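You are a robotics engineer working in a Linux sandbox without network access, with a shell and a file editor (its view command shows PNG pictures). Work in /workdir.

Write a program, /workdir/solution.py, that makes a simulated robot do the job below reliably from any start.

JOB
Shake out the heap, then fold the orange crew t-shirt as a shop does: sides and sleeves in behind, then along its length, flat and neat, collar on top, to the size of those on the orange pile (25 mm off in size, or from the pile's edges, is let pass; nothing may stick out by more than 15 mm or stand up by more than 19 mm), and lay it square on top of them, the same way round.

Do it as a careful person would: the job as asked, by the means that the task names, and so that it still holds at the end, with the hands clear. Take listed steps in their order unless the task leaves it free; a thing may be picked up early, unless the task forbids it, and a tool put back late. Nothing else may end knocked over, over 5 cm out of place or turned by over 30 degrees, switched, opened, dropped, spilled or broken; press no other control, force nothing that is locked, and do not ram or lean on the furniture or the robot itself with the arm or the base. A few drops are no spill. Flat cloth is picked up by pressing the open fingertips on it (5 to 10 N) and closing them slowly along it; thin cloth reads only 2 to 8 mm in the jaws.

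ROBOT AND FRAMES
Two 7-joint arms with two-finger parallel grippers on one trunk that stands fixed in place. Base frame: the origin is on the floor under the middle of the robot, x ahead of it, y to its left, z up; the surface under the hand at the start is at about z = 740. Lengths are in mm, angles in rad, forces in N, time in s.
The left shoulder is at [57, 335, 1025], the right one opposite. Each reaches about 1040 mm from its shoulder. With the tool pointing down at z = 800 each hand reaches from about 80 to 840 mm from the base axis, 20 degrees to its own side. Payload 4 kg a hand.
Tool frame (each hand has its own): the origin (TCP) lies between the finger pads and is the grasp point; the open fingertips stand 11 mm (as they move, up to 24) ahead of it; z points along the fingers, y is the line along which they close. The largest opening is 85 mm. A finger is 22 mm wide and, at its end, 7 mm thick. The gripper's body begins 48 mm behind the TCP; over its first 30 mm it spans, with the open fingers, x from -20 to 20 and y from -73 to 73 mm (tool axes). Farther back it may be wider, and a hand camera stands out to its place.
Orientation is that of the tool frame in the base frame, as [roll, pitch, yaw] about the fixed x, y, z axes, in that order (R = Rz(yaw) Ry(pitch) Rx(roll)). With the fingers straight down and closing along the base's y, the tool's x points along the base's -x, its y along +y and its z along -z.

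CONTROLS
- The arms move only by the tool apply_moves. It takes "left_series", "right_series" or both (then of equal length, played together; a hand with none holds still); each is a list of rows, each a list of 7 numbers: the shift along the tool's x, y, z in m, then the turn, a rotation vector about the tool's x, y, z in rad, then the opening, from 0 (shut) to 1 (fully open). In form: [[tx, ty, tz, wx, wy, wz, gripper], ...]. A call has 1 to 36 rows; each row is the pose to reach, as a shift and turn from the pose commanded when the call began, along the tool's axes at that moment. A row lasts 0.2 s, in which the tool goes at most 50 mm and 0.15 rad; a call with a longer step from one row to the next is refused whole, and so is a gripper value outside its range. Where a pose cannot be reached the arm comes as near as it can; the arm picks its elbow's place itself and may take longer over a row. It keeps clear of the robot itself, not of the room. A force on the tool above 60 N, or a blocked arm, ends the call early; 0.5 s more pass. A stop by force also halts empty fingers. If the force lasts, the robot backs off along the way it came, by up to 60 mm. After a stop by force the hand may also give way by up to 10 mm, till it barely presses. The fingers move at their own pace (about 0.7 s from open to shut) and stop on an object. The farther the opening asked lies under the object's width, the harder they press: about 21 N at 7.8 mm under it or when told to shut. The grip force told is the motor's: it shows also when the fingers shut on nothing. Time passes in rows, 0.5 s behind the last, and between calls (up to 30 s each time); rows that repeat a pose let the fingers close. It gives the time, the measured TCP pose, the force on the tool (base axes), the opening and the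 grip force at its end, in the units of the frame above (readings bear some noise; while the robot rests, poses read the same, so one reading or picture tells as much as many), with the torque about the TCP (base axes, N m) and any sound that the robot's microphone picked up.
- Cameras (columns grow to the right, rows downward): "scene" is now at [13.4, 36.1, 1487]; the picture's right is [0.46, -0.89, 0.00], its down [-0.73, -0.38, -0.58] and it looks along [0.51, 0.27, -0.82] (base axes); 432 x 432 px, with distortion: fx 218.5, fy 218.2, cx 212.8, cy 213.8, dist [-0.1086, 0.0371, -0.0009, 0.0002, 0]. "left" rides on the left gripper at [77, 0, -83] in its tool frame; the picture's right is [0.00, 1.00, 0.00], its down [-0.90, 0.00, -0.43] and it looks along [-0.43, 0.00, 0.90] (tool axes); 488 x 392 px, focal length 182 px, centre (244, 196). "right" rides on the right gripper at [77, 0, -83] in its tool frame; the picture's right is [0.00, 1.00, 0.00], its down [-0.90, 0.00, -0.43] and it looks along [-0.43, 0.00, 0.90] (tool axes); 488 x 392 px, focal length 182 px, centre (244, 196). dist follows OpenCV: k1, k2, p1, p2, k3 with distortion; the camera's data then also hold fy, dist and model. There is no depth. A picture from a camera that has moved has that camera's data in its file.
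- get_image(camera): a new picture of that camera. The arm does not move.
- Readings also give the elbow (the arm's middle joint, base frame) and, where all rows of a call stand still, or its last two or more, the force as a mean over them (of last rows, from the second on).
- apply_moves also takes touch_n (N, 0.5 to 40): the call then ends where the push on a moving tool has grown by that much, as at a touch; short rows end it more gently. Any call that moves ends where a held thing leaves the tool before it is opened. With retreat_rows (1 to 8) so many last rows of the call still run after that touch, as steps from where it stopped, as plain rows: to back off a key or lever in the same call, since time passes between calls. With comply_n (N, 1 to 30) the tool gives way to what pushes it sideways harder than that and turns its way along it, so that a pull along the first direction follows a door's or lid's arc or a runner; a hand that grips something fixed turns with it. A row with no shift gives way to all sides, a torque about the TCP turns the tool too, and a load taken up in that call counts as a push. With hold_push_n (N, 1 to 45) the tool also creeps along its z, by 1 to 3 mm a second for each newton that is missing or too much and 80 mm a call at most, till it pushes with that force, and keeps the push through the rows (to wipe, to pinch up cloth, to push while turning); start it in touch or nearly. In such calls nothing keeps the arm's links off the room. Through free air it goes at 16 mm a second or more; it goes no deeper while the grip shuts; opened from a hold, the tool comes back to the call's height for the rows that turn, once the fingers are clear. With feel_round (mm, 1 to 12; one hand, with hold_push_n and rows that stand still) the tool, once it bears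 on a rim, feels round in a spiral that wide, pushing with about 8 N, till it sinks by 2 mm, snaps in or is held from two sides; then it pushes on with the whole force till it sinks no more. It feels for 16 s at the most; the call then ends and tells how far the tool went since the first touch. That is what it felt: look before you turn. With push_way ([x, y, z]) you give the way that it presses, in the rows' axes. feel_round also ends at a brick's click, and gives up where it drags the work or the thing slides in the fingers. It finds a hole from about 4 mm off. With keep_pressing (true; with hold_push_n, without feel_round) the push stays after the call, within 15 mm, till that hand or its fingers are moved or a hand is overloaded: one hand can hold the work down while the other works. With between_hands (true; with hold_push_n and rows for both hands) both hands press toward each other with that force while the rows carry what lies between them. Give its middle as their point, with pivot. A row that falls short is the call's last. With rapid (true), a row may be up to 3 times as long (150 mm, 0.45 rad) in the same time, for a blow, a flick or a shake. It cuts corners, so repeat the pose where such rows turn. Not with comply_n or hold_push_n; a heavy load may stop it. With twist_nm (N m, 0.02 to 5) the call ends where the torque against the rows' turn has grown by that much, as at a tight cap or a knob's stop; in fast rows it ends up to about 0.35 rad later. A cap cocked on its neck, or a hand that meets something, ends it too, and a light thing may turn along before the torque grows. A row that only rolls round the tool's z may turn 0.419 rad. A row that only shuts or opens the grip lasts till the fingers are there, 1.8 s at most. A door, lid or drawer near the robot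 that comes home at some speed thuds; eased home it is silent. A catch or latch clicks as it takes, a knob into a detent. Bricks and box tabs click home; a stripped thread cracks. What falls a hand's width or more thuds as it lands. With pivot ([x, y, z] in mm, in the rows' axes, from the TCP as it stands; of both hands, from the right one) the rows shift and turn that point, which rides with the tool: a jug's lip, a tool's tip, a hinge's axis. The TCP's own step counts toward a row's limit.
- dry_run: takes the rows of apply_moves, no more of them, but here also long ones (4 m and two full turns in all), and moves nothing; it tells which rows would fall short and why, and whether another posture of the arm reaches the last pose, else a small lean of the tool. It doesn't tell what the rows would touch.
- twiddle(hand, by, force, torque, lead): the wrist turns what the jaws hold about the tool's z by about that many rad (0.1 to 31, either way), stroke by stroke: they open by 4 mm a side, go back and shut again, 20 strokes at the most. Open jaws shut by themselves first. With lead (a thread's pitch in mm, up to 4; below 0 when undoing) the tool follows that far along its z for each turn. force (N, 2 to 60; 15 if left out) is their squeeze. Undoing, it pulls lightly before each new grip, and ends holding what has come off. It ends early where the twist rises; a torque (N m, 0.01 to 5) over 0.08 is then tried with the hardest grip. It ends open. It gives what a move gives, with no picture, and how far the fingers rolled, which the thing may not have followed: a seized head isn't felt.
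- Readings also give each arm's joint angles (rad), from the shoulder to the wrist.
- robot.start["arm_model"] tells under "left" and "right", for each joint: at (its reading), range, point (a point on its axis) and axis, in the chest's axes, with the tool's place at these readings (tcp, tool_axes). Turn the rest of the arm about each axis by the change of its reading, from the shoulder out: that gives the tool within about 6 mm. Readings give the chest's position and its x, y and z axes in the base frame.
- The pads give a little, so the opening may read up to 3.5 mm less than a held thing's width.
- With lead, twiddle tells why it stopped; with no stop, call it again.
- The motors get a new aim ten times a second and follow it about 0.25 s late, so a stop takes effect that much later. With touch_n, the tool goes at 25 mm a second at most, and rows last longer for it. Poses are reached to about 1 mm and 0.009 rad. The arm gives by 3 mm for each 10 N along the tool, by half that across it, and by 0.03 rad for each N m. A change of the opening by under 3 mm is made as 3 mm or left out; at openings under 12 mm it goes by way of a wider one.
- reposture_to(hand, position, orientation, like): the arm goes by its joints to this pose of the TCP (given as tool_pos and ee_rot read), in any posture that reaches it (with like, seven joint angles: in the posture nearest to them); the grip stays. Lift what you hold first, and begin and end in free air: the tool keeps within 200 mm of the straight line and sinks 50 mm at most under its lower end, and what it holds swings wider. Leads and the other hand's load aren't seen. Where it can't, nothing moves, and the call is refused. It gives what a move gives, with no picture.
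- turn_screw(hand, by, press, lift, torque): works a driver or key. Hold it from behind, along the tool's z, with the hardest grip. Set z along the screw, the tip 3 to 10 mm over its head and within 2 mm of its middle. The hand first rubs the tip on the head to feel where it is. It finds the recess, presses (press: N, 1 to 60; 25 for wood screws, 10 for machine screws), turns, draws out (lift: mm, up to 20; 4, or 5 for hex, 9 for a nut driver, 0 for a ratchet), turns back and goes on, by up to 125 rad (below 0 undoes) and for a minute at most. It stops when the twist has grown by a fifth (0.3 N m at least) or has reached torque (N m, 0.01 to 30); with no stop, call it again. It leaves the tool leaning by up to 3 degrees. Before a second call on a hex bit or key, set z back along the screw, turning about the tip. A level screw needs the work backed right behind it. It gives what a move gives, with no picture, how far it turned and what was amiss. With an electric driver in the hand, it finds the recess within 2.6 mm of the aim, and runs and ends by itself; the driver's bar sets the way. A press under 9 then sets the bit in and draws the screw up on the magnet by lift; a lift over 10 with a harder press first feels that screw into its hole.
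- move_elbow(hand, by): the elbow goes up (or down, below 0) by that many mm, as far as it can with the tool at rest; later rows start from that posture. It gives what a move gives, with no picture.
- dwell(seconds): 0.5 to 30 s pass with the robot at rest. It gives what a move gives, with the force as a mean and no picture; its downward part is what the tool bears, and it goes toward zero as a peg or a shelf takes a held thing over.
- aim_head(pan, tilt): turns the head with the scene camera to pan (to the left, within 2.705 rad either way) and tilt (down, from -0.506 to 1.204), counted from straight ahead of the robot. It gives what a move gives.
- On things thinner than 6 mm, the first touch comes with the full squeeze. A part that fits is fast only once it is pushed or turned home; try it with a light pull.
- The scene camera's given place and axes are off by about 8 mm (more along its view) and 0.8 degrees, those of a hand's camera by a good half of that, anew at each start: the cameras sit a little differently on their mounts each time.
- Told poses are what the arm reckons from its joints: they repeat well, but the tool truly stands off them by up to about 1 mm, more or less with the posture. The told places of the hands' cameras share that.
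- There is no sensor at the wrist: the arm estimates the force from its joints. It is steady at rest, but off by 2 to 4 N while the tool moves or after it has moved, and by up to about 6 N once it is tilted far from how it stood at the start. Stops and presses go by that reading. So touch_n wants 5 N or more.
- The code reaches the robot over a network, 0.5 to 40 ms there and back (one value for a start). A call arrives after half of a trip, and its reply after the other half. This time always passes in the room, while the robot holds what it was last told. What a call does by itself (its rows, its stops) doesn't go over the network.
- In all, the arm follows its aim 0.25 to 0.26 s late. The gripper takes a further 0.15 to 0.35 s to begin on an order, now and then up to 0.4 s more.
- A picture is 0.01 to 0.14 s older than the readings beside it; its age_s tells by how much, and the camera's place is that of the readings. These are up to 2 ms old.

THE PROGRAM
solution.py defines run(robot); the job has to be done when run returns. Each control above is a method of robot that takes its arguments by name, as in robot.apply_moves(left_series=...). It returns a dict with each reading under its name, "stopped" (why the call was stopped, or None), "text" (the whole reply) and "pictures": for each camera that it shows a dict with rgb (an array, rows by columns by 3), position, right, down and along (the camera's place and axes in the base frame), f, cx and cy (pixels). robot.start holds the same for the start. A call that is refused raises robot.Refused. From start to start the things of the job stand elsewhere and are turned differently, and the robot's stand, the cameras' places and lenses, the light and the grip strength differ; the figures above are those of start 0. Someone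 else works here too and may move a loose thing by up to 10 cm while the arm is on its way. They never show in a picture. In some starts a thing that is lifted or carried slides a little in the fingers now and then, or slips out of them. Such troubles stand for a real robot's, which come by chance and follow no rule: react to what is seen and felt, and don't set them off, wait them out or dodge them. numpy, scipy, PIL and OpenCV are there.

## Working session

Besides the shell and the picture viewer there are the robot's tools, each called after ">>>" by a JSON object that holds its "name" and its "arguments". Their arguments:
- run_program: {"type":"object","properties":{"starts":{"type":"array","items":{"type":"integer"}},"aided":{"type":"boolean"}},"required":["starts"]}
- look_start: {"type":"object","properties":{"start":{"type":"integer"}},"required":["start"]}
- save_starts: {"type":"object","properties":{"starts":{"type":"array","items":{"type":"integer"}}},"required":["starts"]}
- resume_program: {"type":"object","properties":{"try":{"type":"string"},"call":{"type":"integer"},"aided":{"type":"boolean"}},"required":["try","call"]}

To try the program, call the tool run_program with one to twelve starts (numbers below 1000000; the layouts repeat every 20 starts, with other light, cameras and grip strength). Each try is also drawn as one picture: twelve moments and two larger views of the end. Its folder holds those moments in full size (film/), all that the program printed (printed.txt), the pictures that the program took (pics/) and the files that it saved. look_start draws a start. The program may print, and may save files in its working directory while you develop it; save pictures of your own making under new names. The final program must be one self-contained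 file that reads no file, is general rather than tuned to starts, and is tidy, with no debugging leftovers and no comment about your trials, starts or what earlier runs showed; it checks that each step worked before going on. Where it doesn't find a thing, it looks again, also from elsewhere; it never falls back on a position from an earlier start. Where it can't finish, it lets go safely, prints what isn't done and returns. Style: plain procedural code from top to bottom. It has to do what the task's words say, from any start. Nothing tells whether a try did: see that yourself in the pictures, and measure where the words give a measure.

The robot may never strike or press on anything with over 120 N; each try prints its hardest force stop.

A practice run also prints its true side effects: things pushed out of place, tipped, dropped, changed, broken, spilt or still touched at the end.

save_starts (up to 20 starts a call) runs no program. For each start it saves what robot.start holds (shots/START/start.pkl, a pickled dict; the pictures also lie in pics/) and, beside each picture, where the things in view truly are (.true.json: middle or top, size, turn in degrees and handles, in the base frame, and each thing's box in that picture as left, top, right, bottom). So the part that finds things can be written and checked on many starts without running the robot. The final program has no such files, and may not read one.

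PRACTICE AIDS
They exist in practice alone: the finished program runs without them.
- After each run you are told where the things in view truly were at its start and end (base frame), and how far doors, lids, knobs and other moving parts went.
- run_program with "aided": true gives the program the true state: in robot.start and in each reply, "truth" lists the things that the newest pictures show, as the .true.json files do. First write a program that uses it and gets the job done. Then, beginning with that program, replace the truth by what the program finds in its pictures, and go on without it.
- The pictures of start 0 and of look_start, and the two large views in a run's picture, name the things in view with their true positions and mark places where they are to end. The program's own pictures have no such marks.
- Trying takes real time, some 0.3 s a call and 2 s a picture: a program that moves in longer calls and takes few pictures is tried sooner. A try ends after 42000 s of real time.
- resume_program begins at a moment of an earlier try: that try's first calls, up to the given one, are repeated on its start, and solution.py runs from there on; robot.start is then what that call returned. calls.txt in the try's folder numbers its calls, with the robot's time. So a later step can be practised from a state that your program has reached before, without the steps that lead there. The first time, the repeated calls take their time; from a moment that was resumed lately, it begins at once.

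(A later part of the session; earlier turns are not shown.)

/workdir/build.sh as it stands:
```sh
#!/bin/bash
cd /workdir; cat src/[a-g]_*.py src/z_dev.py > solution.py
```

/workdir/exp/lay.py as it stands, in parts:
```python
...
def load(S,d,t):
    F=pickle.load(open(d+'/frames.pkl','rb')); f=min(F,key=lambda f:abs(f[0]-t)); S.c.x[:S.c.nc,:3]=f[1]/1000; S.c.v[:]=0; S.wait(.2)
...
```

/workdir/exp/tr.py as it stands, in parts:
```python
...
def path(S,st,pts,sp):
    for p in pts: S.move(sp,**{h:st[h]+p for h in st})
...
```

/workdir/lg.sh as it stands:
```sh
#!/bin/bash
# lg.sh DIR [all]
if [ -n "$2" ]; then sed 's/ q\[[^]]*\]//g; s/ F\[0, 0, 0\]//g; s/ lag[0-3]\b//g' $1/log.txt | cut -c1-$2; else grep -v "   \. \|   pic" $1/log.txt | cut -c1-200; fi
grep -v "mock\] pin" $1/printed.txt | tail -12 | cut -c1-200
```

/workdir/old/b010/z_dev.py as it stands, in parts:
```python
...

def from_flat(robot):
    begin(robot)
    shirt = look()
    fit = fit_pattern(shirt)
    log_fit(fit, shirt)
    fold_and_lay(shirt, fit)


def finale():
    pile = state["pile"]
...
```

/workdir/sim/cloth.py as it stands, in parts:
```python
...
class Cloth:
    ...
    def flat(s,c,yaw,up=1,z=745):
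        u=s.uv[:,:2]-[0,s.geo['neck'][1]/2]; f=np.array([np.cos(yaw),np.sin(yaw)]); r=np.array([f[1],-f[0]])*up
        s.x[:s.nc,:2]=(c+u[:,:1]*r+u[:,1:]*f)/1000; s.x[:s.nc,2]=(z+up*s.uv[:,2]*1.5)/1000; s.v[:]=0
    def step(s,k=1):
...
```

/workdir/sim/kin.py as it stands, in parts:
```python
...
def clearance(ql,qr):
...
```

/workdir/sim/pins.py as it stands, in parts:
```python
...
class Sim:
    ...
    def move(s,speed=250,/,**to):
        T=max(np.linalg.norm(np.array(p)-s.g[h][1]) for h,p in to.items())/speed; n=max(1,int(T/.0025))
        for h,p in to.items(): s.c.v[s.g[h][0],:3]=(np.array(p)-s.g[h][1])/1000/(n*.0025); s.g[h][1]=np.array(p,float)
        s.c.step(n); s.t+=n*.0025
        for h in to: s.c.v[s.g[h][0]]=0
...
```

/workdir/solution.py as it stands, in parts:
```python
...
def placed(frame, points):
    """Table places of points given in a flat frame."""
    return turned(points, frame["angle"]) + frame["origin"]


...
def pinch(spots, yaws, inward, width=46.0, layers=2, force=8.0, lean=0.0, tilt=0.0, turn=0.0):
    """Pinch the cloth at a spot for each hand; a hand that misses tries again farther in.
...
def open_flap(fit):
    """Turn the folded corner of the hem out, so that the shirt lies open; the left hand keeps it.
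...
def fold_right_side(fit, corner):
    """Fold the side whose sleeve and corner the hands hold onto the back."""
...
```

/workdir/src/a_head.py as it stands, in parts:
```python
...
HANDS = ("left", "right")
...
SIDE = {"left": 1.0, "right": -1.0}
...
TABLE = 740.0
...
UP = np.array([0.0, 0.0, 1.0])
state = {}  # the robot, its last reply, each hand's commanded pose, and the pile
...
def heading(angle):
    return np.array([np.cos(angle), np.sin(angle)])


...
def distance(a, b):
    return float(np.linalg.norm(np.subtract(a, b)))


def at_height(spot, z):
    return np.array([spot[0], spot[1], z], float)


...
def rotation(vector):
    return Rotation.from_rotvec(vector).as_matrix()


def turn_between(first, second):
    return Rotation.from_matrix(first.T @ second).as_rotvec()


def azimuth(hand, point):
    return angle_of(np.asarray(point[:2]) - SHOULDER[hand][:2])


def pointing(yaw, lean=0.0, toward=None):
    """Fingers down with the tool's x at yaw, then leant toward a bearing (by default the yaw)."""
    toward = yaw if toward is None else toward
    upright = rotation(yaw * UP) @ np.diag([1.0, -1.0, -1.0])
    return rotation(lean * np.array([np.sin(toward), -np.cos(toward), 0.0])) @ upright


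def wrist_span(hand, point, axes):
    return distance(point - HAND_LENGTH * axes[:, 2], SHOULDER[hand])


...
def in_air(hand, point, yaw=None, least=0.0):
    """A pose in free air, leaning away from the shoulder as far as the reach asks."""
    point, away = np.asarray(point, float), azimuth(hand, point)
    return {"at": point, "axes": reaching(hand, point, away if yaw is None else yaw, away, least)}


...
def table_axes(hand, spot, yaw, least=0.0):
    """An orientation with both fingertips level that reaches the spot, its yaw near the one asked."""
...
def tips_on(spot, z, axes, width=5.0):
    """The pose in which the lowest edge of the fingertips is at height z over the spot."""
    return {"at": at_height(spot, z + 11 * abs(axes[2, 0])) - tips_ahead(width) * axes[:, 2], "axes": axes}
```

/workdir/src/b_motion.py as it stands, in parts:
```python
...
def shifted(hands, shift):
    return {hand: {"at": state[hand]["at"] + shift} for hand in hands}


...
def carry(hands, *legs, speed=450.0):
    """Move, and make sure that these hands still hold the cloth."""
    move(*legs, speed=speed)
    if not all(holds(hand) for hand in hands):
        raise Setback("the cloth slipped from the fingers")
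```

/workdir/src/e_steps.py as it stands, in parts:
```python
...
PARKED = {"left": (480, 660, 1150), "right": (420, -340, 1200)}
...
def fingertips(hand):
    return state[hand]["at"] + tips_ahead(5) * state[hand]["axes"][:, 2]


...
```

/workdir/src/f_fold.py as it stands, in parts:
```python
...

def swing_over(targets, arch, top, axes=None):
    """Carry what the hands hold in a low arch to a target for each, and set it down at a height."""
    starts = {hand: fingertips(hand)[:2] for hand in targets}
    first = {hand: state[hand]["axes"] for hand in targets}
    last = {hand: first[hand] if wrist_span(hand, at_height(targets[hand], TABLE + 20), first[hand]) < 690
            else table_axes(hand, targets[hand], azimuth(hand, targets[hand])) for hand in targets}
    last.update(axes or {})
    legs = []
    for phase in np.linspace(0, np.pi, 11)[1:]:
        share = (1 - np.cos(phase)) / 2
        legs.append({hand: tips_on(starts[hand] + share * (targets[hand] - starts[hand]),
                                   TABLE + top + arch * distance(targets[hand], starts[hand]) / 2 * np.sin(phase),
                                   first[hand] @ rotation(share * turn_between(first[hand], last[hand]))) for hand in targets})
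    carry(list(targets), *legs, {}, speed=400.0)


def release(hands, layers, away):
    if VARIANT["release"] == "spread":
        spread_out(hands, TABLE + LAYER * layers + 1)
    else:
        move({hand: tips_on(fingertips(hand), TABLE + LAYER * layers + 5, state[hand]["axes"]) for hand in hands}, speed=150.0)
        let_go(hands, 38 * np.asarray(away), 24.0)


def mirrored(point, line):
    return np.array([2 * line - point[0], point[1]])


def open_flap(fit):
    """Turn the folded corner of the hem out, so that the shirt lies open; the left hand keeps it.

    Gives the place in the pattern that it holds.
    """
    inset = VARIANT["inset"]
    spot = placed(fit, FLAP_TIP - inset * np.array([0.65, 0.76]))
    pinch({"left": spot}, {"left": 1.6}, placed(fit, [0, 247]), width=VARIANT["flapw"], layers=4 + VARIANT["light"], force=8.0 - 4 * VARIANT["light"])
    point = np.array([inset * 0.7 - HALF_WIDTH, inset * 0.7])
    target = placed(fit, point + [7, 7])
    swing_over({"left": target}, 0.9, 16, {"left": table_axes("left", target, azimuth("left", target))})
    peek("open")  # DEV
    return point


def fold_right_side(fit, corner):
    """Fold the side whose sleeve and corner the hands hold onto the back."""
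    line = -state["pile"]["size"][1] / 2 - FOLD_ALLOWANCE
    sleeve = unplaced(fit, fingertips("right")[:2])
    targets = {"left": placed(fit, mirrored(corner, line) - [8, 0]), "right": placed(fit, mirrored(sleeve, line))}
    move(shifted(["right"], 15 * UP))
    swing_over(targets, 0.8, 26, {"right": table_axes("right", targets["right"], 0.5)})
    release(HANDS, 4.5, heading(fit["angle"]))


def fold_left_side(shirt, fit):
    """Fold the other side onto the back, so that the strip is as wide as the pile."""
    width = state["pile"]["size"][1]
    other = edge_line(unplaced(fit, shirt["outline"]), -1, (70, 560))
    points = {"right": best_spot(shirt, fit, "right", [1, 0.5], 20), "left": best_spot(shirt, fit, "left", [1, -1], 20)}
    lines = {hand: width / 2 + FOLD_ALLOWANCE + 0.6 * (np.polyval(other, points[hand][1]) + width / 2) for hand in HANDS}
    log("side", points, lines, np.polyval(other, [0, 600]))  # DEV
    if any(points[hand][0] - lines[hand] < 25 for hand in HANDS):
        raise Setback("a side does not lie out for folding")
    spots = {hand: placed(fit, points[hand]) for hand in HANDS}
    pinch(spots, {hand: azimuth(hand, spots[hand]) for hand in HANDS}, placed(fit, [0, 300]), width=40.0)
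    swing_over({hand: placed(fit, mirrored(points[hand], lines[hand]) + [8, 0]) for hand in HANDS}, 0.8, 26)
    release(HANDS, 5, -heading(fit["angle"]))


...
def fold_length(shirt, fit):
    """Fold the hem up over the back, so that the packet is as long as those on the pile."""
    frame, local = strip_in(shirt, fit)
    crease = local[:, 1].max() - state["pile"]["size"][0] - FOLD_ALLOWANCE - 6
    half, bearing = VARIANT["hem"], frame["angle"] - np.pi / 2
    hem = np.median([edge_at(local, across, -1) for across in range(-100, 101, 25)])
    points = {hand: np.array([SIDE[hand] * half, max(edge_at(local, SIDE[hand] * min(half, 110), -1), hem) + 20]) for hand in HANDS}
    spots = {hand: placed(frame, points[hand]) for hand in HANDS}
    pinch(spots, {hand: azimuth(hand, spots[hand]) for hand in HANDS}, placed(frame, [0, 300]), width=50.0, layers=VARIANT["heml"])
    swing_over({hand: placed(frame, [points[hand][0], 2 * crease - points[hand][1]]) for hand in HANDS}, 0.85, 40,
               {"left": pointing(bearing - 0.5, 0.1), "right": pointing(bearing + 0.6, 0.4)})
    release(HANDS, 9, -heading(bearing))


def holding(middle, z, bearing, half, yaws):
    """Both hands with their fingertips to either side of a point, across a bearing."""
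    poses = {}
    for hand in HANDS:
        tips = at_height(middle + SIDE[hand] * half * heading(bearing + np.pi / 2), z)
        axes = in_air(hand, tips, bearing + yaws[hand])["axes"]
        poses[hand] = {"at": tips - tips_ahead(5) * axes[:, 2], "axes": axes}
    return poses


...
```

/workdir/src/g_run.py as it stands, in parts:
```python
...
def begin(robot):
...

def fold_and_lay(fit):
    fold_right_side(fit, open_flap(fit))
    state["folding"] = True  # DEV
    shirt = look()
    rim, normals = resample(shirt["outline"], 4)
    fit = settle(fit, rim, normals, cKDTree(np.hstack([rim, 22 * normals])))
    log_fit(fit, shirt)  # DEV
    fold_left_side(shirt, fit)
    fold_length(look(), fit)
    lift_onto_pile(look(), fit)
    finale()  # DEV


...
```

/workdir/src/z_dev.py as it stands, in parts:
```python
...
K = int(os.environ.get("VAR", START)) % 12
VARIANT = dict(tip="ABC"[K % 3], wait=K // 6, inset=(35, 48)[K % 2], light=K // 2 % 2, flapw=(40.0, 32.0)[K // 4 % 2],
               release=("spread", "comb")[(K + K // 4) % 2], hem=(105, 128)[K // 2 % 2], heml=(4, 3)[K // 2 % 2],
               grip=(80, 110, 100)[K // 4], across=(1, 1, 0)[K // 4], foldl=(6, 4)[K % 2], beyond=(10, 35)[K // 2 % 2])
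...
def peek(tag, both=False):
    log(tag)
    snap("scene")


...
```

```bash
cd /workdir && cat > tools/ff.py <<'EOF'
import sys,os; sys.path[:0]=['/workdir/sim','/workdir/tools']
import numpy as np, mock
def st(c,r):
    a=np.pi+0.12; c.flat(np.array([930,310])+336*np.array([np.cos(a),np.sin(a)]),a,up=-1); c.step(200)
for sd in sys.argv[1].split(','): mock.go('/workdir/solution.py',int(sd),True,'f',par={k:float(v) for k,v in (x.split('=') for x in sys.argv[2:])},state=st,entry='from_flat')
EOF
python3 - <<'EOF'
import re
p='/workdir/src/g_run.py'; s=open(p).read()
s=s.replace('''def fold_and_lay(fit):
    fold_right_side(fit, open_flap(fit))
''','''def fold_and_lay(fit, corner=None):
    fold_right_side(fit, open_flap(fit) if corner is None else corner)
''')
open(p,'w').write(s)
p='/workdir/src/z_dev.py'; s=open(p).read()
s+='''

def from_flat(robot):
    begin(robot)
    fit = {"origin": np.array([930.0, 310.0]), "angle": np.pi / 2 + 0.12}
    spots = {"left": placed(fit, [-219, 25]), "right": placed(fit, [-290, 500])}
    pinch(spots, {"left": -0.2, "right": 0.3}, placed(fit, [0, 300]))
    fold_and_lay(fit, np.array([-219.0, 25]))
'''
open(p,'w').write(s)
EOF
./build.sh; export OMP_NUM_THREADS=1 OPENBLAS_NUM_THREADS=1; (python3 tools/ff.py 1 & python3 tools/ff.py 9; wait); ./lg.sh local/f_1 220; ./lg.sh local/f_9
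```

```text
2.9   . begin<from_flat 12 | l [524,470,1142] w85.0 | r [443,-228,1163] w85.0 
4.9   . find_pile<begin 2 | r [444,-230,1163] w85.0 
4.9   pic right
4.9 pile {origin=[664,-253] angle=0.23 size=[363,281] top=779}
4.9 pinch {left=[931,90] right=[468,-38]} 46
7.0   . press_and_shut<pinch 8 | l [914,93,766] F[0, 0, 6] w46.0 lag4 | r [468,-38,767] F[0, 0, 7] w46.0 lag4 
8.3   . press_and_shut<pinch 3 | l [912,94,787] w2.1 | r [468,-38,788] w2.1 
9.0   . fold_right_side<fold_and_lay 1 | r [468,-38,804] w2.1 
11.7   . swing_over<fold_right_side 11 | l [896,220,789] w2.1 | r [433,236,792] w2.1 
12.4   . release<fold_right_side 1 | l [896,220,777] w2.1 | r [433,236,780] w2.1 
13.9   . let_go<release 4 | l [892,258,875] w24.0 | r [428,274,877] w24.0 
15.8   . look<fold_and_lay 7 | l [358,380,1294] w85.0 | r [372,37,1192] w85.0 
15.8   pic left {centre=[603,308,745] top_z=770 own_corners=[[899,560,741],[935,270,760],[390,610,741],[388,253,751]] neck=[286,232,741]}
15.8   pic right
                                                         ~~~~~~~~^^^
  File "/workdir/solution.py", line 986, in from_flat
    fold_and_lay(fit, np.array([-219.0, 25]))
    ~~~~~~~~~~~~^^^^^^^^^^^^^^^^^^^^^^^^^^^^^
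  File "/workdir/solution.py", line 892, in fold_and_lay
    log_fit(fit, shirt)  # DEV
    ~~~~~~~^^^^^^^^^^^^
  File "/workdir/solution.py", line 958, in log_fit
    log("FIT", dict(score=fit["score"], origin=fit["origin"], angle=wrapped(fit["angle"]), ink=fit["ink"], face=fit.get("face"), area=shirt["area"] / 1000, neck=share_met(fit, (-85, 85), (600, 700)),
                          ~~~^^^^^^^^^
KeyError: 'score'
END t=16 active=8 real=14 maxF=18 {'arms': (12, 13.6), 'mast': (106, 14.6), 'table': (35, 7.0), 'wall': (109, 6.8), 'self': (178, 0.2)}
6.2 pile {origin=[624,-315] angle=0.04 size=[364,284] top=779}
6.2 pinch {left=[931,90] right=[468,-38]} 46
                                                         ~~~~~~~~^^^
  File "/workdir/solution.py", line 986, in from_flat
    fold_and_lay(fit, np.array([-219.0, 25]))
    ~~~~~~~~~~~~^^^^^^^^^^^^^^^^^^^^^^^^^^^^^
  File "/workdir/solution.py", line 892, in fold_and_lay
    log_fit(fit, shirt)  # DEV
    ~~~~~~~^^^^^^^^^^^^
  File "/workdir/solution.py", line 958, in log_fit
    log("FIT", dict(score=fit["score"], origin=fit["origin"], angle=wrapped(fit["angle"]), ink=fit["ink"], face=fit.get("face"), area=shirt["area"] / 1000, neck=share_met(fit, (-85, 85), (600, 700)),
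                          ~~~^^^^^^^^^
KeyError: 'score'
END t=18 active=8 real=15 maxF=18 {'arms': (19, 15.2), 'mast': (95, 16.0), 'table': (35, 8.2), 'wall': (109, 8.2), 'self': (207, 6.8)}
```

```bash
cd /workdir && python3 - <<'EOF'
p='/workdir/src/f_fold.py'; s=open(p).read()
a=s.index('def swing_over('); b=s.index('def release(')
s=s[:a]+'''def arch_to(hand, target, arch, top, axes=None, steps=10):
    """Poses along a low arch from where the hand is to a height over a target."""
    start, first = fingertips(hand)[:2], state[hand]["axes"]
    if axes is None:
        easy = wrist_span(hand, at_height(target, TABLE + 20), first) < 690
        axes = first if easy else table_axes(hand, target, azimuth(hand, target))
    poses = []
    for phase in np.linspace(0, np.pi, steps + 1)[1:]:
        share = (1 - np.cos(phase)) / 2
        height = top + arch * distance(target, start) / 2 * np.sin(phase)
        poses.append(tips_on(start + share * (target - start), TABLE + height, first @ rotation(share * turn_between(first, axes))))
    return poses


def swing_over(arches):
    """Carry what the hands hold along an arch for each."""
    carry(list(arches), *[dict(zip(arches, poses)) for poses in zip(*arches.values())], {}, speed=400.0)


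'''+s[b:]
s=s.replace('''swing_over({"left": target}, 0.9, 16, {"left": table_axes("left", target, azimuth("left", target))})''',
'''swing_over({"left": arch_to("left", target, 0.9, 16, table_axes("left", target, azimuth("left", target)))})''')
a=s.index('    targets = {"left": placed(fit, mirrored(corner'); b=s.index('def fold_left_side')
s=s[:a]+'''    hem = arch_to("left", placed(fit, mirrored(corner, line) - [8, 0]), 0.8, 26)
    target = placed(fit, mirrored(sleeve, line))
    move(shifted(["right"], 15 * UP))
    if VARIANT["order"] == "lean":
        swing_over({"left": hem, "right": arch_to("right", target, 0.8, 26, table_axes("right", target, 0.9, 0.65))})
        return release(HANDS, 4.5, heading(fit["angle"]))
    top = arch_to("right", target, 0.8, 26, table_axes("right", target, 0.8, 0.2), 20)
    swing_over({"left": hem, "right": top[:10]})
    release(["left"], 4.5, heading(fit["angle"]))
    move({"left": in_air("left", PARKED["left"])}, speed=650.0)
    swing_over({"right": top[11::2]})
    release(["right"], 4.5, heading(fit["angle"]))


'''+s[b:]
s=s.replace('''swing_over({hand: placed(fit, mirrored(points[hand], lines[hand]) + [8, 0]) for hand in HANDS}, 0.8, 26)''',
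'''swing_over({hand: arch_to(hand, placed(fit, mirrored(points[hand], lines[hand]) + [8, 0]), 0.8, 26) for hand in HANDS})''')
s=s.replace('''    swing_over({hand: placed(frame, [points[hand][0], 2 * crease - points[hand][1]]) for hand in HANDS}, 0.85, 40,
               {"left": pointing(bearing - 0.5, 0.1), "right": pointing(bearing + 0.6, 0.4)})''',
'''    axes = {"left": pointing(bearing - 0.5, 0.1), "right": pointing(bearing + 0.6, 0.4)}
    swing_over({hand: arch_to(hand, placed(frame, [points[hand][0], 2 * crease - points[hand][1]]), 0.85, 40, axes[hand]) for hand in HANDS})''')
open(p,'w').write(s)
p='/workdir/src/z_dev.py'; s=open(p).read()
s=s.replace('''fit = {"origin": np.array([930.0, 310.0]), "angle": np.pi / 2 + 0.12}''','''fit = {"origin": np.array([930.0, 310.0]), "angle": np.pi / 2 + 0.12, "score": 0, "ink": 0}''')
s=s.replace('[-290, 500]','[-320, 490]')
s=s.replace('VARIANT = dict(','VARIANT = dict(order=("lean", "turns")[(K // 2 + K // 4) % 2], ')
open(p,'w').write(s)
EOF
./build.sh; export OMP_NUM_THREADS=1 OPENBLAS_NUM_THREADS=1; (python3 tools/ff.py 1 & python3 tools/ff.py 2; wait); ./lg.sh local/f_1 220; ./lg.sh local/f_2
```

```text
2.9   . begin<from_flat 12 | l [524,470,1142] w85.0 | r [443,-228,1163] w85.0 
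4.9   . find_pile<begin 2 | r [444,-230,1163] w85.0 
4.9   pic right
4.9 pile {origin=[664,-253] angle=0.23 size=[363,281] top=779}
4.9 pinch {left=[931,90] right=[482,-66]} 46
7.0   . press_and_shut<pinch 8 | l [914,93,766] F[0, 0, 6] w46.0 lag4 | r [482,-66,767] F[0, 0, 7] w46.0 lag4 
8.3   . press_and_shut<pinch 3 | l [912,94,787] w2.1 | r [482,-66,788] w2.1 
9.0   . fold_right_side<fold_and_lay 1 | r [482,-66,804] w2.1 
11.7   . swing_over<fold_right_side 11 | l [896,220,789] w2.1 | r [432,257,792] w2.1 
12.4   . release<fold_right_side 1 | l [896,220,777] w2.1 | r [432,257,780] w2.1 
13.9   . let_go<release 4 | l [892,258,875] w24.0 | r [428,295,878] w24.0 
15.8   . look<fold_and_lay 7 | l [358,380,1294] w85.0 | r [372,37,1192] w85.0 
15.8   pic left {centre=[606,304,745] top_z=777 own_corners=[[899,562,741],[938,240,766],[390,611,741],[431,274,777]] neck=[288,232,741]}
15.8   pic right
15.8 FIT {score=0 origin=[933,320] angle=1.72 ink=0 face=None area=265 neck=0.70 sh=[0.31,0.95] sl=[0.00,0.69] side=[0.00,0.98] hem=[0.08,0.97]}
15.8 side {right=[332,491] left=[221,22]} {left=137 right=157} [-165,-123]
15.8 pinch {left=[879,535] right=[399,577]} 40
18.1   . press_and_shut<pinch 9 | l [866,532,770] F[0, 0, 6] w40.0 lag4 | r [392,559,766] F[0, 0, 6] w40.0 
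19.3   . press_and_shut<pinch 3 | l [865,532,790] w1.5 | r [392,558,786] w1.5 
22.0   . swing_over<fold_left_side 11 | l [888,375,792] w1.5 | r [441,220,788] w1.5 
22.7   . release<fold_left_side 1 | l [888,375,782] w1.5 | r [441,220,778] F[0, 0, 3] w1.5 
24.2   . let_go<release 4 | l [893,337,879] w24.0 | r [446,183,875] w24.0 
26.1   . look<fold_and_lay 7 | l [358,380,1294] w85.0 | r [372,37,1192] w85.0 
26.1   pic left {centre=[613,272,748] top_z=792 own_corners=[[921,361,768],[942,231,766],[427,209,775],[451,285,760]] neck=[292,241,741]}
26.1   pic right
26.1 strip [[-167,-114],[132,131]] -11 662
26.1 pinch {left=[899,405] right=[924,196]} 50
28.4   . press_and_shut<pinch 9 | l [886,404,772] F[0, 0, 5] w50.0 | r [909,187,769] F[0, 0, 6] w50.0 
29.7   . press_and_shut<pinch 3 | l [885,404,794] w3.0 | r [907,186,789] w3.0 
32.8   . swing_over<fold_length 13 | l [382,351,806] w3.0 | r [397,135,807] w3.0 
33.5   . release<fold_length 1 | l [382,351,789] w3.0 | r [396,135,790] w3.0 
34.9   . let_go<release 4 | l [344,346,886] w24.0 | r [359,130,888] w24.0 
36.4   . look<fold_and_lay 5 | l [357,380,1294] w84.5 | r [372,37,1192] w84.5 
36.4   pic left {centre=[461,255,756] top_z=812 own_corners=[[284,370,752],[312,117,758],[413,227,767],[444,272,759]] neck=[303,240,741]}
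36.4   pic right
36.4 strip [[-148,-184],[166,172]] 312 652
36.4 pinch {left=[588,358] right=[611,200]} 64
38.5   . press_and_shut<pinch 8 | l [588,362,771] F[0, 0, 14] w64.0 lag6 | r [614,188,772] F[0, 0, 14] w64.0 lag6 
39.9   . press_and_shut<pinch 3 | l [588,363,796] w2.2 | r [614,185,795] w2.2 
44.6   . lift_onto_pile<fold_and_lay 21 | l [812,-120,1145] w2.2 | r [848,-289,1153] w2.2 
44.6 over pile
44.6   pic scene {centre=[843,-225,983] top_z=1165 own_corners=[[742,-143,852],[776,-272,856],[832,-115,819],[834,-240,932]] neck=[847,-275,809]}
47.9   . lift_onto_pile<fold_and_lay 14 | l [488,-206,827] w2.2 | r [527,-367,827] w2.2 
47.9 on pile
47.9   pic scene {centre=[602,-273,797] top_z=842 own_corners=[[707,-181,780],[709,-292,781],[573,-46,746],[621,-257,785]] neck=[678,-274,815]}
49.4   . let_go<lift_onto_pile 4 | l [466,-211,924] w50.0 | r [506,-372,925] w50.0 
51.3   . finale<fold_and_lay 7 | l [604,146,887] w85.0 | r [508,-253,1092] w85.0 
51.3   pic left {centre=[600,-271,794] top_z=839 own_corners=[[707,-181,780],[710,-291,780],[580,-40,741],[619,-255,785]] neck=[712,-259,802]} {centre=[668,-250,769] yaw=-77 size=[286,372,20]}
51.3   pic right {centre=[600,-271,794] top_z=839 own_corners=[[707,-181,780],[710,-291,780],[580,-40,741],[619,-255,785]] neck=[712,-259,802]} {centre=[668,-250,769] yaw=-77 size=[286,372,20]}
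51.3   pic scene {centre=[600,-271,794] top_z=839 own_corners=[[707,-181,780],[710,-291,780],[580,-40,741],[619,-255,785]] neck=[712,-259,802]} {centre=[668,-250,769] yaw=-77 size=[286,372,20]}
END t=52 active=39 real=79 maxF=24 {'arms': (7, 49.4), 'mast': (80, 16.8), 'table': (31, 18.0), 'wall': (109, 6.8), 'self': (117, 34.2)}
5.8 pile {origin=[653,-303] angle=0.26 size=[364,282] top=779}
5.8 pinch {left=[931,90] right=[482,-66]} 46
21.9 FIT {score=0 origin=[935,319] angle=1.71 ink=0 face=None area=268 neck=0.74 sh=[0.32,0.95] sl=[0.00,0.70] side=[0.00,0.98] hem=[0.02,0.98]}
21.9 side {right=[334,489] left=[221,20]} {left=139 right=152} [-164,-136]
21.9 pinch {left=[885,535] right=[405,583]} 40
32.3 strip [[-166,-129],[124,118]] -13 663
32.3 pinch {left=[901,423] right=[930,169]} 50
42.6 strip [[-171,-201],[132,175]] 313 657
42.6 pinch {left=[598,334] right=[619,175]} 64
50.8 over pile
54.3 on pile
END t=58 active=43 real=85 maxF=24 {'arms': (10, 47.8), 'mast': (72, 22.8), 'table': (31, 24.2), 'wall': (109, 34.6), 'self': (131, 40.2)}
```

```bash
cd /workdir && cat > tools/clr.py <<'EOF'
import sys,pickle; sys.path[:0]=['/workdir/sim']
import kin, numpy as np
fr=pickle.load(open(sys.argv[1]+'/frames.pkl','rb'))
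print(' '.join('%.1f:%d'%(t,kin.clearance(a['left'][0],a['right'][0])['arms']) for t,X,a in fr if kin.clearance(a['left'][0],a['right'][0])['arms']<70))
EOF
python3 tools/clr.py local/f_1; python3 tools/clr.py local/f_2; grep -n "lift_onto\|flip" old/b010/f_fold.py | head; sed -n '/def lift_onto_pile/,/^def [a-z]*(/p' old/b010/f_fold.py | head -60
```

```text
40.5:41 41.0:22 41.5:13 42.0:20 42.5:36 43.0:48 43.5:60 44.0:68 44.5:69 45.0:67 45.5:57 46.0:48 46.5:38 47.0:21 47.5:8 48.0:6 48.5:6 49.0:6 49.5:7
12.5:67 13.0:63 13.5:62 14.0:62 46.5:47 47.0:22 47.5:16 48.0:14 48.5:33 49.0:48 49.5:64 52.0:64 52.5:58 53.0:48 53.5:33 54.0:25 54.5:25 55.0:25 55.5:25 56.0:37
85:def lift_onto_pile(shirt, fit, sense):
def lift_onto_pile(shirt, fit, sense):
    """Lift the packet by its fold, and lay it on the pile with its front up and its collar away."""
    pile = state["pile"]
    frame, local = strip_in(shirt, fit)
    half, across = VARIANT["grip"], VARIANT["across"]
    points = {hand: np.array([SIDE[hand] * half, edge_at(local, SIDE[hand] * half, sense) - sense * (18 if across else 24)]) for hand in HANDS}
    length = np.ptp(local[:, 1]) - 15
    spots = {hand: placed(frame, points[hand]) for hand in HANDS}
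    start, bearing = np.mean(list(spots.values()), axis=0), frame["angle"] - np.pi / 2
    pinch(spots, {hand: bearing - SIDE[hand] * (1.5 if across else 0.1) for hand in HANDS}, shirt["middle"],
          width=64.0 if across else 50.0, layers=6, lean=0.2 if sense < 0 else 0.0, tilt=0.1 * across)
    yaws = {hand: angle_of(state[hand]["axes"][:, 0]) - bearing for hand in HANDS}
    clear = pile["top"] + length + 35
    way = sense * length * heading(bearing)
    rising = [holding(start + 0.8 * (1 - np.cos(phase)) * way, TABLE + 25 + length * np.sin(phase), bearing, half, yaws)
              for phase in (0.4, 0.8, 1.2, 1.57)]
    far, near = pile["size"][0] / 2, -pile["size"][0] / 2 + 18
    carry(HANDS, *rising, holding(start + 0.7 * way, clear, bearing, half, yaws),
          holding(placed(pile, [far, 0]), clear, pile["angle"], half, yaws), {"rows": 3}, speed=350.0)
    peek("over pile")  # DEV
    course = [(far, length - 5), (far - 70, length - 35), (far - 0.52 * length, 0.56 * length), (near + 70, 95), (near, 22)]
    carry(HANDS, *[holding(placed(pile, [along, 0]), pile["top"] + height, pile["angle"], half, yaws) for along, height in course], {}, speed=250.0)
    peek("on pile")  # DEV
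    let_go(HANDS, -12 * heading(pile["angle"]), 50.0)


def hem_seen(frame):
    """Where the head's camera sees the strip's hem, along the frame."""
    local = unplaced(frame, shirt_in([snap("scene")])["outline"])
    return np.median([edge_at(local, across, -1) for across in (-70, -35, 0, 35, 70)])


def fold_collar_over(shirt, fit):
    """Lift the strip by its shoulders, draw it nearer, and fold it over its lower part with the front up."""
    frame, local = strip_in(shirt, fit)
    half, across, bearing = VARIANT["shoulder"], VARIANT["sacross"], frame["angle"] - np.pi / 2
    points = {hand: np.array([SIDE[hand] * half, edge_at(local, SIDE[hand] * half, 1) - (32 if across else 40)]) for hand in HANDS}
    crease = local[:, 1].max() - state["pile"]["size"][0] - FOLD_ALLOWANCE - 6
    spots = {hand: np.maximum(placed(frame, points[hand]), [TABLE_EDGE + 22, -999]) for hand in HANDS}
    points = {hand: unplaced(frame, spots[hand]) for hand in HANDS}
    hem = hem_seen(frame)
    pinch(spots, {hand: bearing - SIDE[hand] * (1.55 if across else 0.0) for hand in HANDS}, placed(frame, [0, 500]),
          width=54.0 if across else 44.0, layers=3)
    yaws = {hand: angle_of(state[hand]["axes"][:, 0]) - bearing for hand in HANDS}
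    start = np.mean(list(spots.values()), axis=0)

    def over(back, z):
        return holding(start - back * heading(bearing), TABLE + z, bearing, half, yaws)

    carry(HANDS, over(10, 120), over(15, 290), {}, speed=250.0)
    drawn = hem_seen(frame) - hem
    upper = np.mean([points[hand][1] for hand in HANDS]) - crease
    log("drawn", drawn, upper)  # DEV
    carry(HANDS, *[over(drawn - upper * (1 + np.sin(phase)), 30 + 0.88 * upper * np.cos(phase)) for phase in (-0.2, 0.3, 0.7, 1.0, 1.3, 1.57)], {}, speed=350.0)
    peek("collar down")  # DEV
    let_go(HANDS, 25 * heading(bearing), 36.0)


def carry_by_shoulders(shirt, fit):
    """Lift the shirt by its shoulders, and lay it on the pile with its front up and its collar away."""
```

View /workdir/local/f_2/film.png

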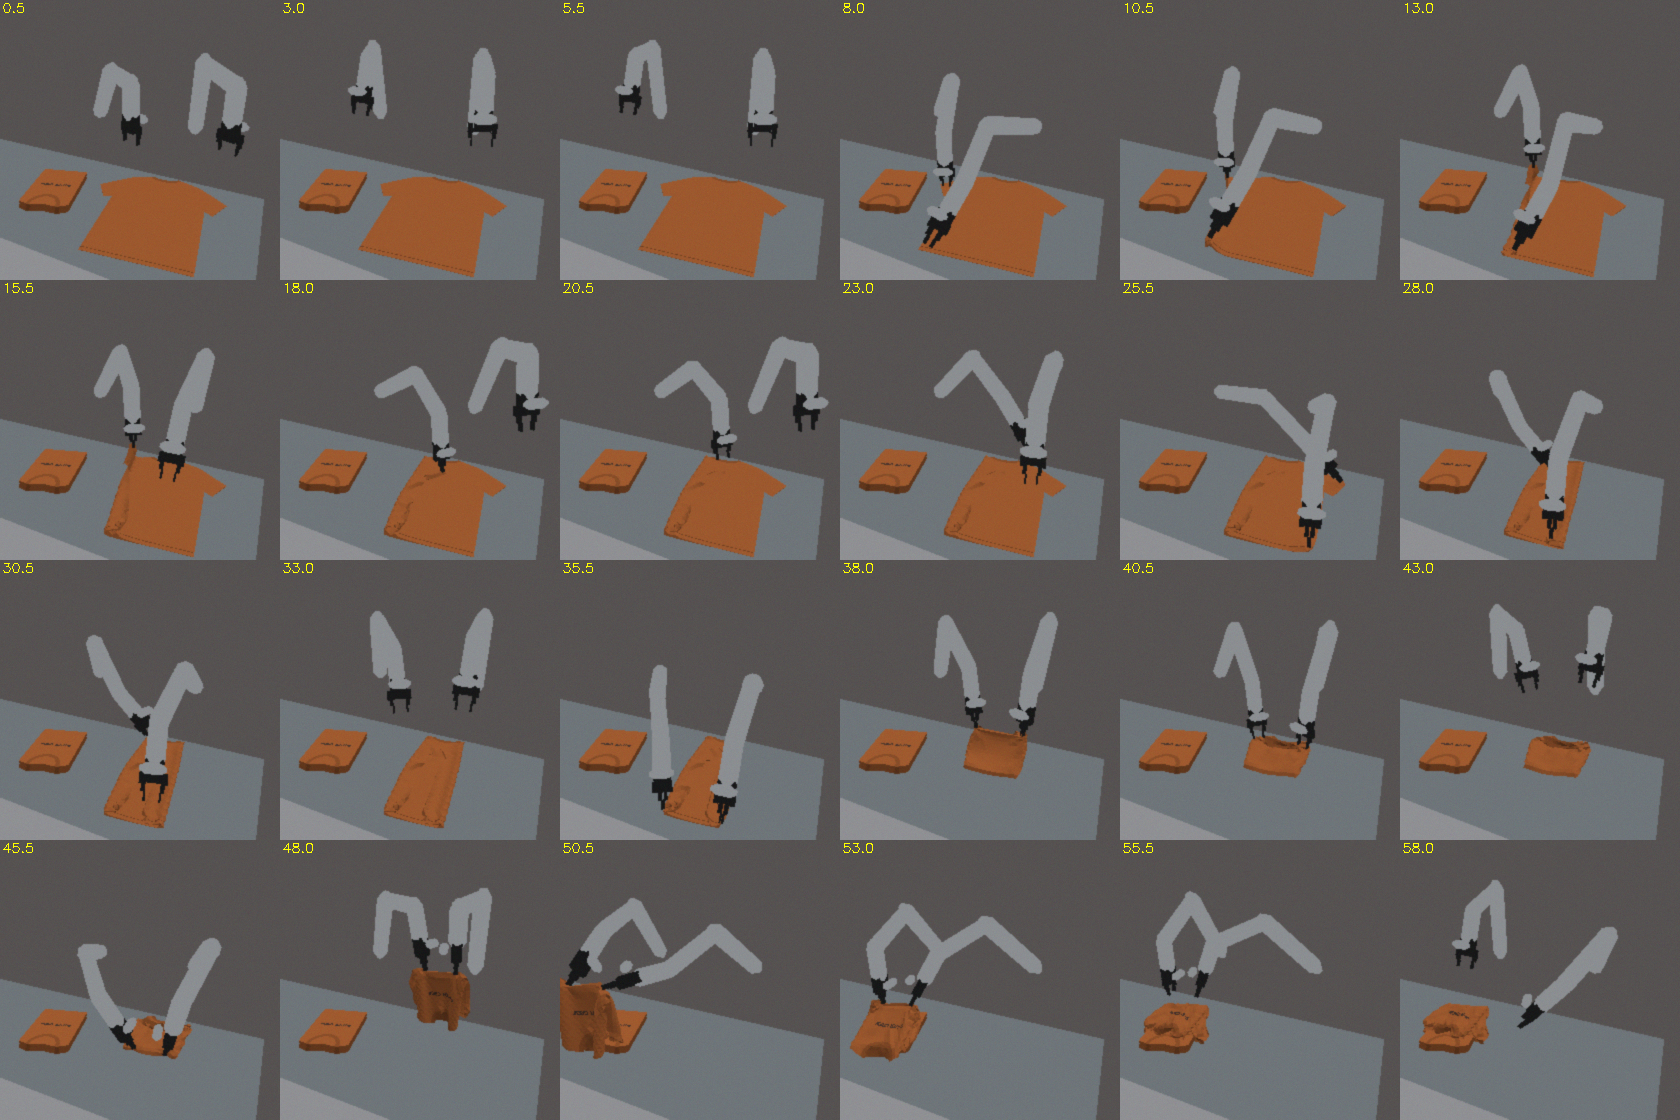

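```bash
cd /workdir && python3 - <<'EOF'
p='/workdir/src/f_fold.py'; s=open(p).read()
s=s.replace('''        axes = in_air(hand, tips, bearing + yaws[hand])["axes"]
''','''        axes = rotation(-0.15 * SIDE[hand] * at_height(heading(bearing), 0)) @ in_air(hand, tips, bearing + yaws[hand])["axes"]
''')
s=s.replace('''for poses in zip(*arches.values())], {}, speed=400.0)
''','''for poses in zip(*arches.values())], {}, speed=400.0)
    peek("swung")  # DEV
''')
s=s.replace('''    peek("open")  # DEV
''','')
open(p,'w').write(s)
EOF
./build.sh; export OMP_NUM_THREADS=1 OPENBLAS_NUM_THREADS=1; (python3 tools/ff.py 12 & python3 tools/ff.py 8; wait); ./lg.sh local/f_12; ./lg.sh local/f_8; python3 tools/clr.py local/f_12; python3 tools/clr.py local/f_8; python3 - <<'EOF'
for K in range(12):
    print(K, dict(order=("lean", "turns")[(K // 2 + K // 4) % 2], tip="ABC"[K % 3], wait=K // 6, inset=(35, 48)[K % 2], light=K // 2 % 2, flapw=(40.0, 32.0)[K // 4 % 2],
               release=("spread", "comb")[(K + K // 4) % 2], hem=(105, 128)[K // 2 % 2], heml=(4, 3)[K // 2 % 2],
               grip=(80, 110, 100)[K // 4], across=(1, 1, 0)[K // 4], foldl=(6, 4)[K % 2], beyond=(10, 35)[K // 2 % 2]).values())
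EOF
```

```text
5.9 pile {origin=[739,-202] angle=-0.17 size=[359,279] top=779}
5.9 pinch {left=[931,90] right=[482,-66]} 46
12.7 swung
16.8 FIT {score=0 origin=[926,317] angle=1.71 ink=0 face=None area=260 neck=0.52 sh=[0.23,0.97] sl=[0.00,0.69] side=[0.00,0.98] hem=[0.06,0.95]}
16.8 side {right=[333,490] left=[221,24]} {left=142 right=159} [-155,-119]
16.8 pinch {left=[870,532] right=[393,577]} 40
23.1 swung
28.1 strip [[-151,-109],[128,134]] -5.62 662
28.1 pinch {left=[893,408] right=[915,199]} 50
35.0 swung
38.7 strip [[-152,-188],[150,210]] 339 658
38.7 pinch {left=[560,345] right=[574,185]} 64
47.1 over pile
50.4 on pile
END t=54 active=39 real=76 maxF=30 {'arms': (36, 51.8), 'mast': (77, 17.8), 'table': (31, 19.0), 'wall': (104, 47.2), 'self': (118, 36.2)}
5.0 pile {origin=[650,-227] angle=0.15 size=[362,281] top=779}
5.0 pinch {left=[931,90] right=[482,-66]} 46
12.0 swung
16.1 FIT {score=0 origin=[933,321] angle=1.73 ink=0 face=None area=259 neck=0.79 sh=[0.30,0.97] sl=[0.00,0.69] side=[0.00,0.96] hem=[0.02,0.96]}
16.1 side {right=[332,491] left=[217,23]} {left=143 right=163} [-155,-114]
16.1 pinch {left=[876,532] right=[396,574]} 40
22.5 swung
26.7 strip [[-163,-104],[137,137]] -3.10 666
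26.7 pinch {left=[896,410] right=[920,201]} 50
33.6 swung
37.3 strip [[-143,-183],[133,197]] 333 675
37.3 pinch {left=[563,360] right=[584,161]} 50
45.4 over pile
48.7 on pile
END t=52 active=42 real=80 maxF=22 {'arms': (64, 10.6), 'mast': (76, 17.0), 'table': (31, 18.4), 'wall': (109, 6.8), 'self': (127, 34.6)}
11.5:68 40.0:64 40.5:58 41.0:58 41.5:60 42.0:60 42.5:59 43.0:56 43.5:51 44.0:45 44.5:63 45.0:68 45.5:69 46.0:69 46.5:69 49.0:65 49.5:46 50.0:36 50.5:35 51.0:35 51.5:35 52.0:37
10.5:64
0 dict_values(['lean', 'A', 0, 35, 0, 40.0, 'spread', 105, 4, 80, 1, 6, 10])
1 dict_values(['lean', 'B', 0, 48, 0, 40.0, 'comb', 105, 4, 80, 1, 4, 10])
2 dict_values(['turns', 'C', 0, 35, 1, 40.0, 'spread', 128, 3, 80, 1, 6, 35])
3 dict_values(['turns', 'A', 0, 48, 1, 40.0, 'comb', 128, 3, 80, 1, 4, 35])
4 dict_values(['turns', 'B', 0, 35, 0, 32.0, 'comb', 105, 4, 110, 1, 6, 10])
5 dict_values(['turns', 'C', 0, 48, 0, 32.0, 'spread', 105, 4, 110, 1, 4, 10])
6 dict_values(['lean', 'A', 1, 35, 1, 32.0, 'comb', 128, 3, 110, 1, 6, 35])
7 dict_values(['lean', 'B', 1, 48, 1, 32.0, 'spread', 128, 3, 110, 1, 4, 35])
8 dict_values(['lean', 'C', 1, 35, 0, 40.0, 'spread', 105, 4, 100, 0, 6, 10])
9 dict_values(['lean', 'A', 1, 48, 0, 40.0, 'comb', 105, 4, 100, 0, 4, 10])
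10 dict_values(['turns', 'B', 1, 35, 1, 40.0, 'spread', 128, 3, 100, 0, 6, 35])
11 dict_values(['turns', 'C', 1, 48, 1, 40.0, 'comb', 128, 3, 100, 0, 4, 35])
```

>>> {"name": "run_program", "arguments": {"starts": [124,125,126,127,128,129,130,131,132,133,134,135], "aided": true}}

```text
start 124: the program ran to its end; ended at 151 s after 77 calls; force stops 0; side effects: none; picture: runs/011_start124/film.png
truly, at the start (base frame, mm): orange crew t-shirt middle [447.0, 253.0, 784.0], its own corners (two of the hem, then the upper outer ends) [[353.0, 245.0, 743.0], [457.0, 271.0, 742.0], [366.0, 128.0, 752.0], [378.0, 312.0, 741.0]], the middle of its top edge [556.0, 221.0, 744.0], 12% lying open; folded crew t-shirt middle [578.0, -208.0, 769.0], turned -86.0 degrees; folded crew t-shirt middle [594.0, -199.0, 749.0], turned -89.0 degrees
truly, at the end (base frame, mm): orange crew t-shirt middle [562.0, -193.0, 792.0], its own corners (two of the hem, then the upper outer ends) [[713.0, -95.0, 789.0], [687.0, -320.0, 784.0], [666.0, -210.0, 797.0], [638.0, -197.0, 790.0]], the middle of its top edge [737.0, -131.0, 781.0], 31% lying open; folded crew t-shirt middle [578.0, -208.0, 769.0], turned -86.0 degrees; folded crew t-shirt middle [594.0, -199.0, 749.0], turned -89.0 degrees

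start 125: the program ran to its end; ended at 168 s after 76 calls; force stops 0; side effects: none; picture: runs/011_start125/film.png
truly, at the start (base frame, mm): orange crew t-shirt middle [463.0, 207.0, 784.0], its own corners (two of the hem, then the upper outer ends) [[557.0, 215.0, 743.0], [453.0, 189.0, 742.0], [544.0, 333.0, 752.0], [532.0, 148.0, 741.0]], the middle of its top edge [354.0, 239.0, 744.0], 12% lying open; folded crew t-shirt middle [616.0, -204.0, 769.0], turned -94.0 degrees
truly, at the end (base frame, mm): orange crew t-shirt middle [604.0, -155.0, 791.0], its own corners (two of the hem, then the upper outer ends) [[749.0, -77.0, 783.0], [706.0, -326.0, 781.0], [742.0, -231.0, 784.0], [630.0, -118.0, 788.0]], the middle of its top edge [759.0, -64.0, 771.0], 33% lying open; folded crew t-shirt middle [616.0, -204.0, 769.0], turned -93.0 degrees; folded crew t-shirt middle [633.0, -205.0, 749.0], turned -96.0 degrees

start 126: the program ran to its end; ended at 168 s after 83 calls; force stops 0; side effects: none; picture: runs/011_start126/film.png
truly, at the start (base frame, mm): orange crew t-shirt middle [463.0, 208.0, 784.0], its own corners (two of the hem, then the upper outer ends) [[557.0, 215.0, 743.0], [453.0, 189.0, 742.0], [544.0, 333.0, 752.0], [532.0, 148.0, 741.0]], the middle of its top edge [354.0, 239.0, 744.0], 12% lying open; folded crew t-shirt middle [514.0, -188.0, 769.0], turned -105.0 degrees; folded crew t-shirt middle [529.0, -182.0, 749.0], turned -107.0 degrees
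truly, at the end (base frame, mm): orange crew t-shirt middle [481.0, -174.0, 793.0], its own corners (two of the hem, then the upper outer ends) [[722.0, -81.0, 783.0], [585.0, -350.0, 794.0], [571.0, -147.0, 803.0], [513.0, -205.0, 789.0]], the middle of its top edge [641.0, -179.0, 787.0], 30% lying open; folded crew t-shirt middle [514.0, -188.0, 769.0], turned -105.0 degrees; folded crew t-shirt middle [529.0, -182.0, 749.0], turned -107.0 degrees

start 127: the program ran to its end; ended at 138 s after 74 calls; force stops 0; side effects: none; picture: runs/011_start127/film.png
truly, at the start (base frame, mm): orange crew t-shirt middle [463.0, 207.0, 784.0], its own corners (two of the hem, then the upper outer ends) [[557.0, 215.0, 743.0], [453.0, 189.0, 742.0], [544.0, 333.0, 752.0], [532.0, 148.0, 741.0]], the middle of its top edge [354.0, 239.0, 744.0], 12% lying open
truly, at the end (base frame, mm): orange crew t-shirt middle [536.0, -290.0, 791.0], its own corners (two of the hem, then the upper outer ends) [[702.0, -152.0, 780.0], [624.0, -453.0, 760.0], [674.0, -289.0, 800.0], [578.0, -294.0, 784.0]], the middle of its top edge [700.0, -234.0, 785.0], 30% lying open; folded crew t-shirt middle [574.0, -299.0, 769.0], turned -86.0 degrees; folded crew t-shirt middle [589.0, -291.0, 749.0], turned -89.0 degrees; downspout adapter middle [540.0, -535.0, 761.0], turned -90.0 degrees

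start 128: the program ran to its end; ended at 76 s after 40 calls; force stops 0; side effects: none; picture: runs/011_start128/film.png
truly, at the start (base frame, mm): orange crew t-shirt middle [446.0, 253.0, 784.0], its own corners (two of the hem, then the upper outer ends) [[353.0, 245.0, 743.0], [457.0, 271.0, 742.0], [366.0, 128.0, 752.0], [378.0, 312.0, 741.0]], the middle of its top edge [556.0, 221.0, 744.0], 12% lying open
truly, at the end (base frame, mm): orange crew t-shirt middle [755.0, 176.0, 757.0], its own corners (two of the hem, then the upper outer ends) [[927.0, 421.0, 758.0], [932.0, 229.0, 750.0], [377.0, 166.0, 753.0], [866.0, 148.0, 750.0]], the middle of its top edge [652.0, 160.0, 742.0], 26% lying open

start 129: the simulator could not run this start; take another

start 130: the simulator could not run this start; take another

start 131: the program ran to its end; ended at 106 s after 67 calls; force stops 0; side effects: none; picture: runs/011_start131/film.png
truly, at the start (base frame, mm): orange crew t-shirt middle [463.0, 207.0, 784.0], its own corners (two of the hem, then the upper outer ends) [[557.0, 215.0, 743.0], [453.0, 189.0, 742.0], [544.0, 333.0, 752.0], [532.0, 148.0, 741.0]], the middle of its top edge [354.0, 239.0, 744.0], 12% lying open
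truly, at the end (base frame, mm): orange crew t-shirt middle [595.0, 252.0, 748.0], its own corners (two of the hem, then the upper outer ends) [[817.0, 416.0, 760.0], [784.0, 344.0, 746.0], [494.0, 127.0, 777.0], [437.0, 537.0, 746.0]], the middle of its top edge [321.0, 187.0, 742.0], 61% lying open

start 132: the program ran to its end; ended at 159 s after 74 calls; force stops 0; side effects: none; picture: runs/011_start132/film.png
truly, at the start (base frame, mm): orange crew t-shirt middle [463.0, 208.0, 784.0], its own corners (two of the hem, then the upper outer ends) [[557.0, 215.0, 743.0], [453.0, 189.0, 742.0], [544.0, 333.0, 752.0], [532.0, 148.0, 741.0]], the middle of its top edge [354.0, 239.0, 744.0], 12% lying open
truly, at the end (base frame, mm): orange crew t-shirt middle [713.0, -189.0, 794.0], its own corners (two of the hem, then the upper outer ends) [[933.0, -116.0, 792.0], [867.0, -322.0, 787.0], [745.0, -152.0, 795.0], [740.0, -201.0, 784.0]], the middle of its top edge [864.0, -203.0, 796.0], 28% lying open; folded crew t-shirt middle [746.0, -200.0, 769.0], turned -100.0 degrees; folded crew t-shirt middle [762.0, -199.0, 749.0], turned -102.0 degrees

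start 133: the program ran to its end; ended at 79 s after 46 calls; force stops 0; side effects: none; picture: runs/011_start133/film.png
truly, at the start (base frame, mm): orange crew t-shirt middle [463.0, 207.0, 784.0], its own corners (two of the hem, then the upper outer ends) [[557.0, 215.0, 743.0], [453.0, 189.0, 742.0], [544.0, 333.0, 752.0], [532.0, 148.0, 741.0]], the middle of its top edge [354.0, 239.0, 744.0], 12% lying open
truly, at the end (base frame, mm): orange crew t-shirt middle [734.0, 188.0, 756.0], its own corners (two of the hem, then the upper outer ends) [[907.0, 404.0, 755.0], [900.0, 232.0, 750.0], [359.0, 244.0, 753.0], [858.0, 173.0, 757.0]], the middle of its top edge [626.0, 156.0, 742.0], 28% lying open

start 134: the program ran to its end; ended at 98 s after 55 calls; force stops 0; side effects: none; picture: runs/011_start134/film.png
truly, at the start (base frame, mm): orange crew t-shirt middle [463.0, 207.0, 784.0], its own corners (two of the hem, then the upper outer ends) [[557.0, 215.0, 743.0], [453.0, 189.0, 742.0], [544.0, 333.0, 752.0], [532.0, 148.0, 741.0]], the middle of its top edge [354.0, 239.0, 744.0], 12% lying open; folded crew t-shirt middle [570.0, -188.0, 769.0], turned -100.0 degrees; folded crew t-shirt middle [586.0, -187.0, 749.0], turned -102.0 degrees
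truly, at the end (base frame, mm): orange crew t-shirt middle [568.0, 264.0, 748.0], its own corners (two of the hem, then the upper outer ends) [[874.0, 457.0, 762.0], [786.0, 245.0, 754.0], [393.0, 165.0, 781.0], [394.0, 539.0, 749.0]], the middle of its top edge [307.0, 180.0, 742.0], 65% lying open

start 135: the program ran to its end; ended at 150 s after 75 calls; force stops 0; side effects: shirt is still touched; picture: runs/011_start135/film.png
truly, at the start (base frame, mm): orange crew t-shirt middle [447.0, 253.0, 784.0], its own corners (two of the hem, then the upper outer ends) [[353.0, 245.0, 743.0], [457.0, 271.0, 742.0], [366.0, 128.0, 752.0], [378.0, 312.0, 741.0]], the middle of its top edge [556.0, 221.0, 744.0], 12% lying open; folded crew t-shirt middle [530.0, -202.0, 769.0], turned -91.0 degrees; folded crew t-shirt middle [547.0, -200.0, 749.0], turned -94.0 degrees
truly, at the end (base frame, mm): orange crew t-shirt middle [635.0, -57.0, 994.0], its own corners (two of the hem, then the upper outer ends) [[607.0, 37.0, 775.0], [660.0, -175.0, 834.0], [638.0, -39.0, 933.0], [634.0, -115.0, 973.0]], the middle of its top edge [649.0, -18.0, 830.0], 8% lying open; folded crew t-shirt middle [530.0, -202.0, 769.0], turned -91.0 degrees; folded crew t-shirt middle [547.0, -200.0, 749.0], turned -94.0 degrees
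```

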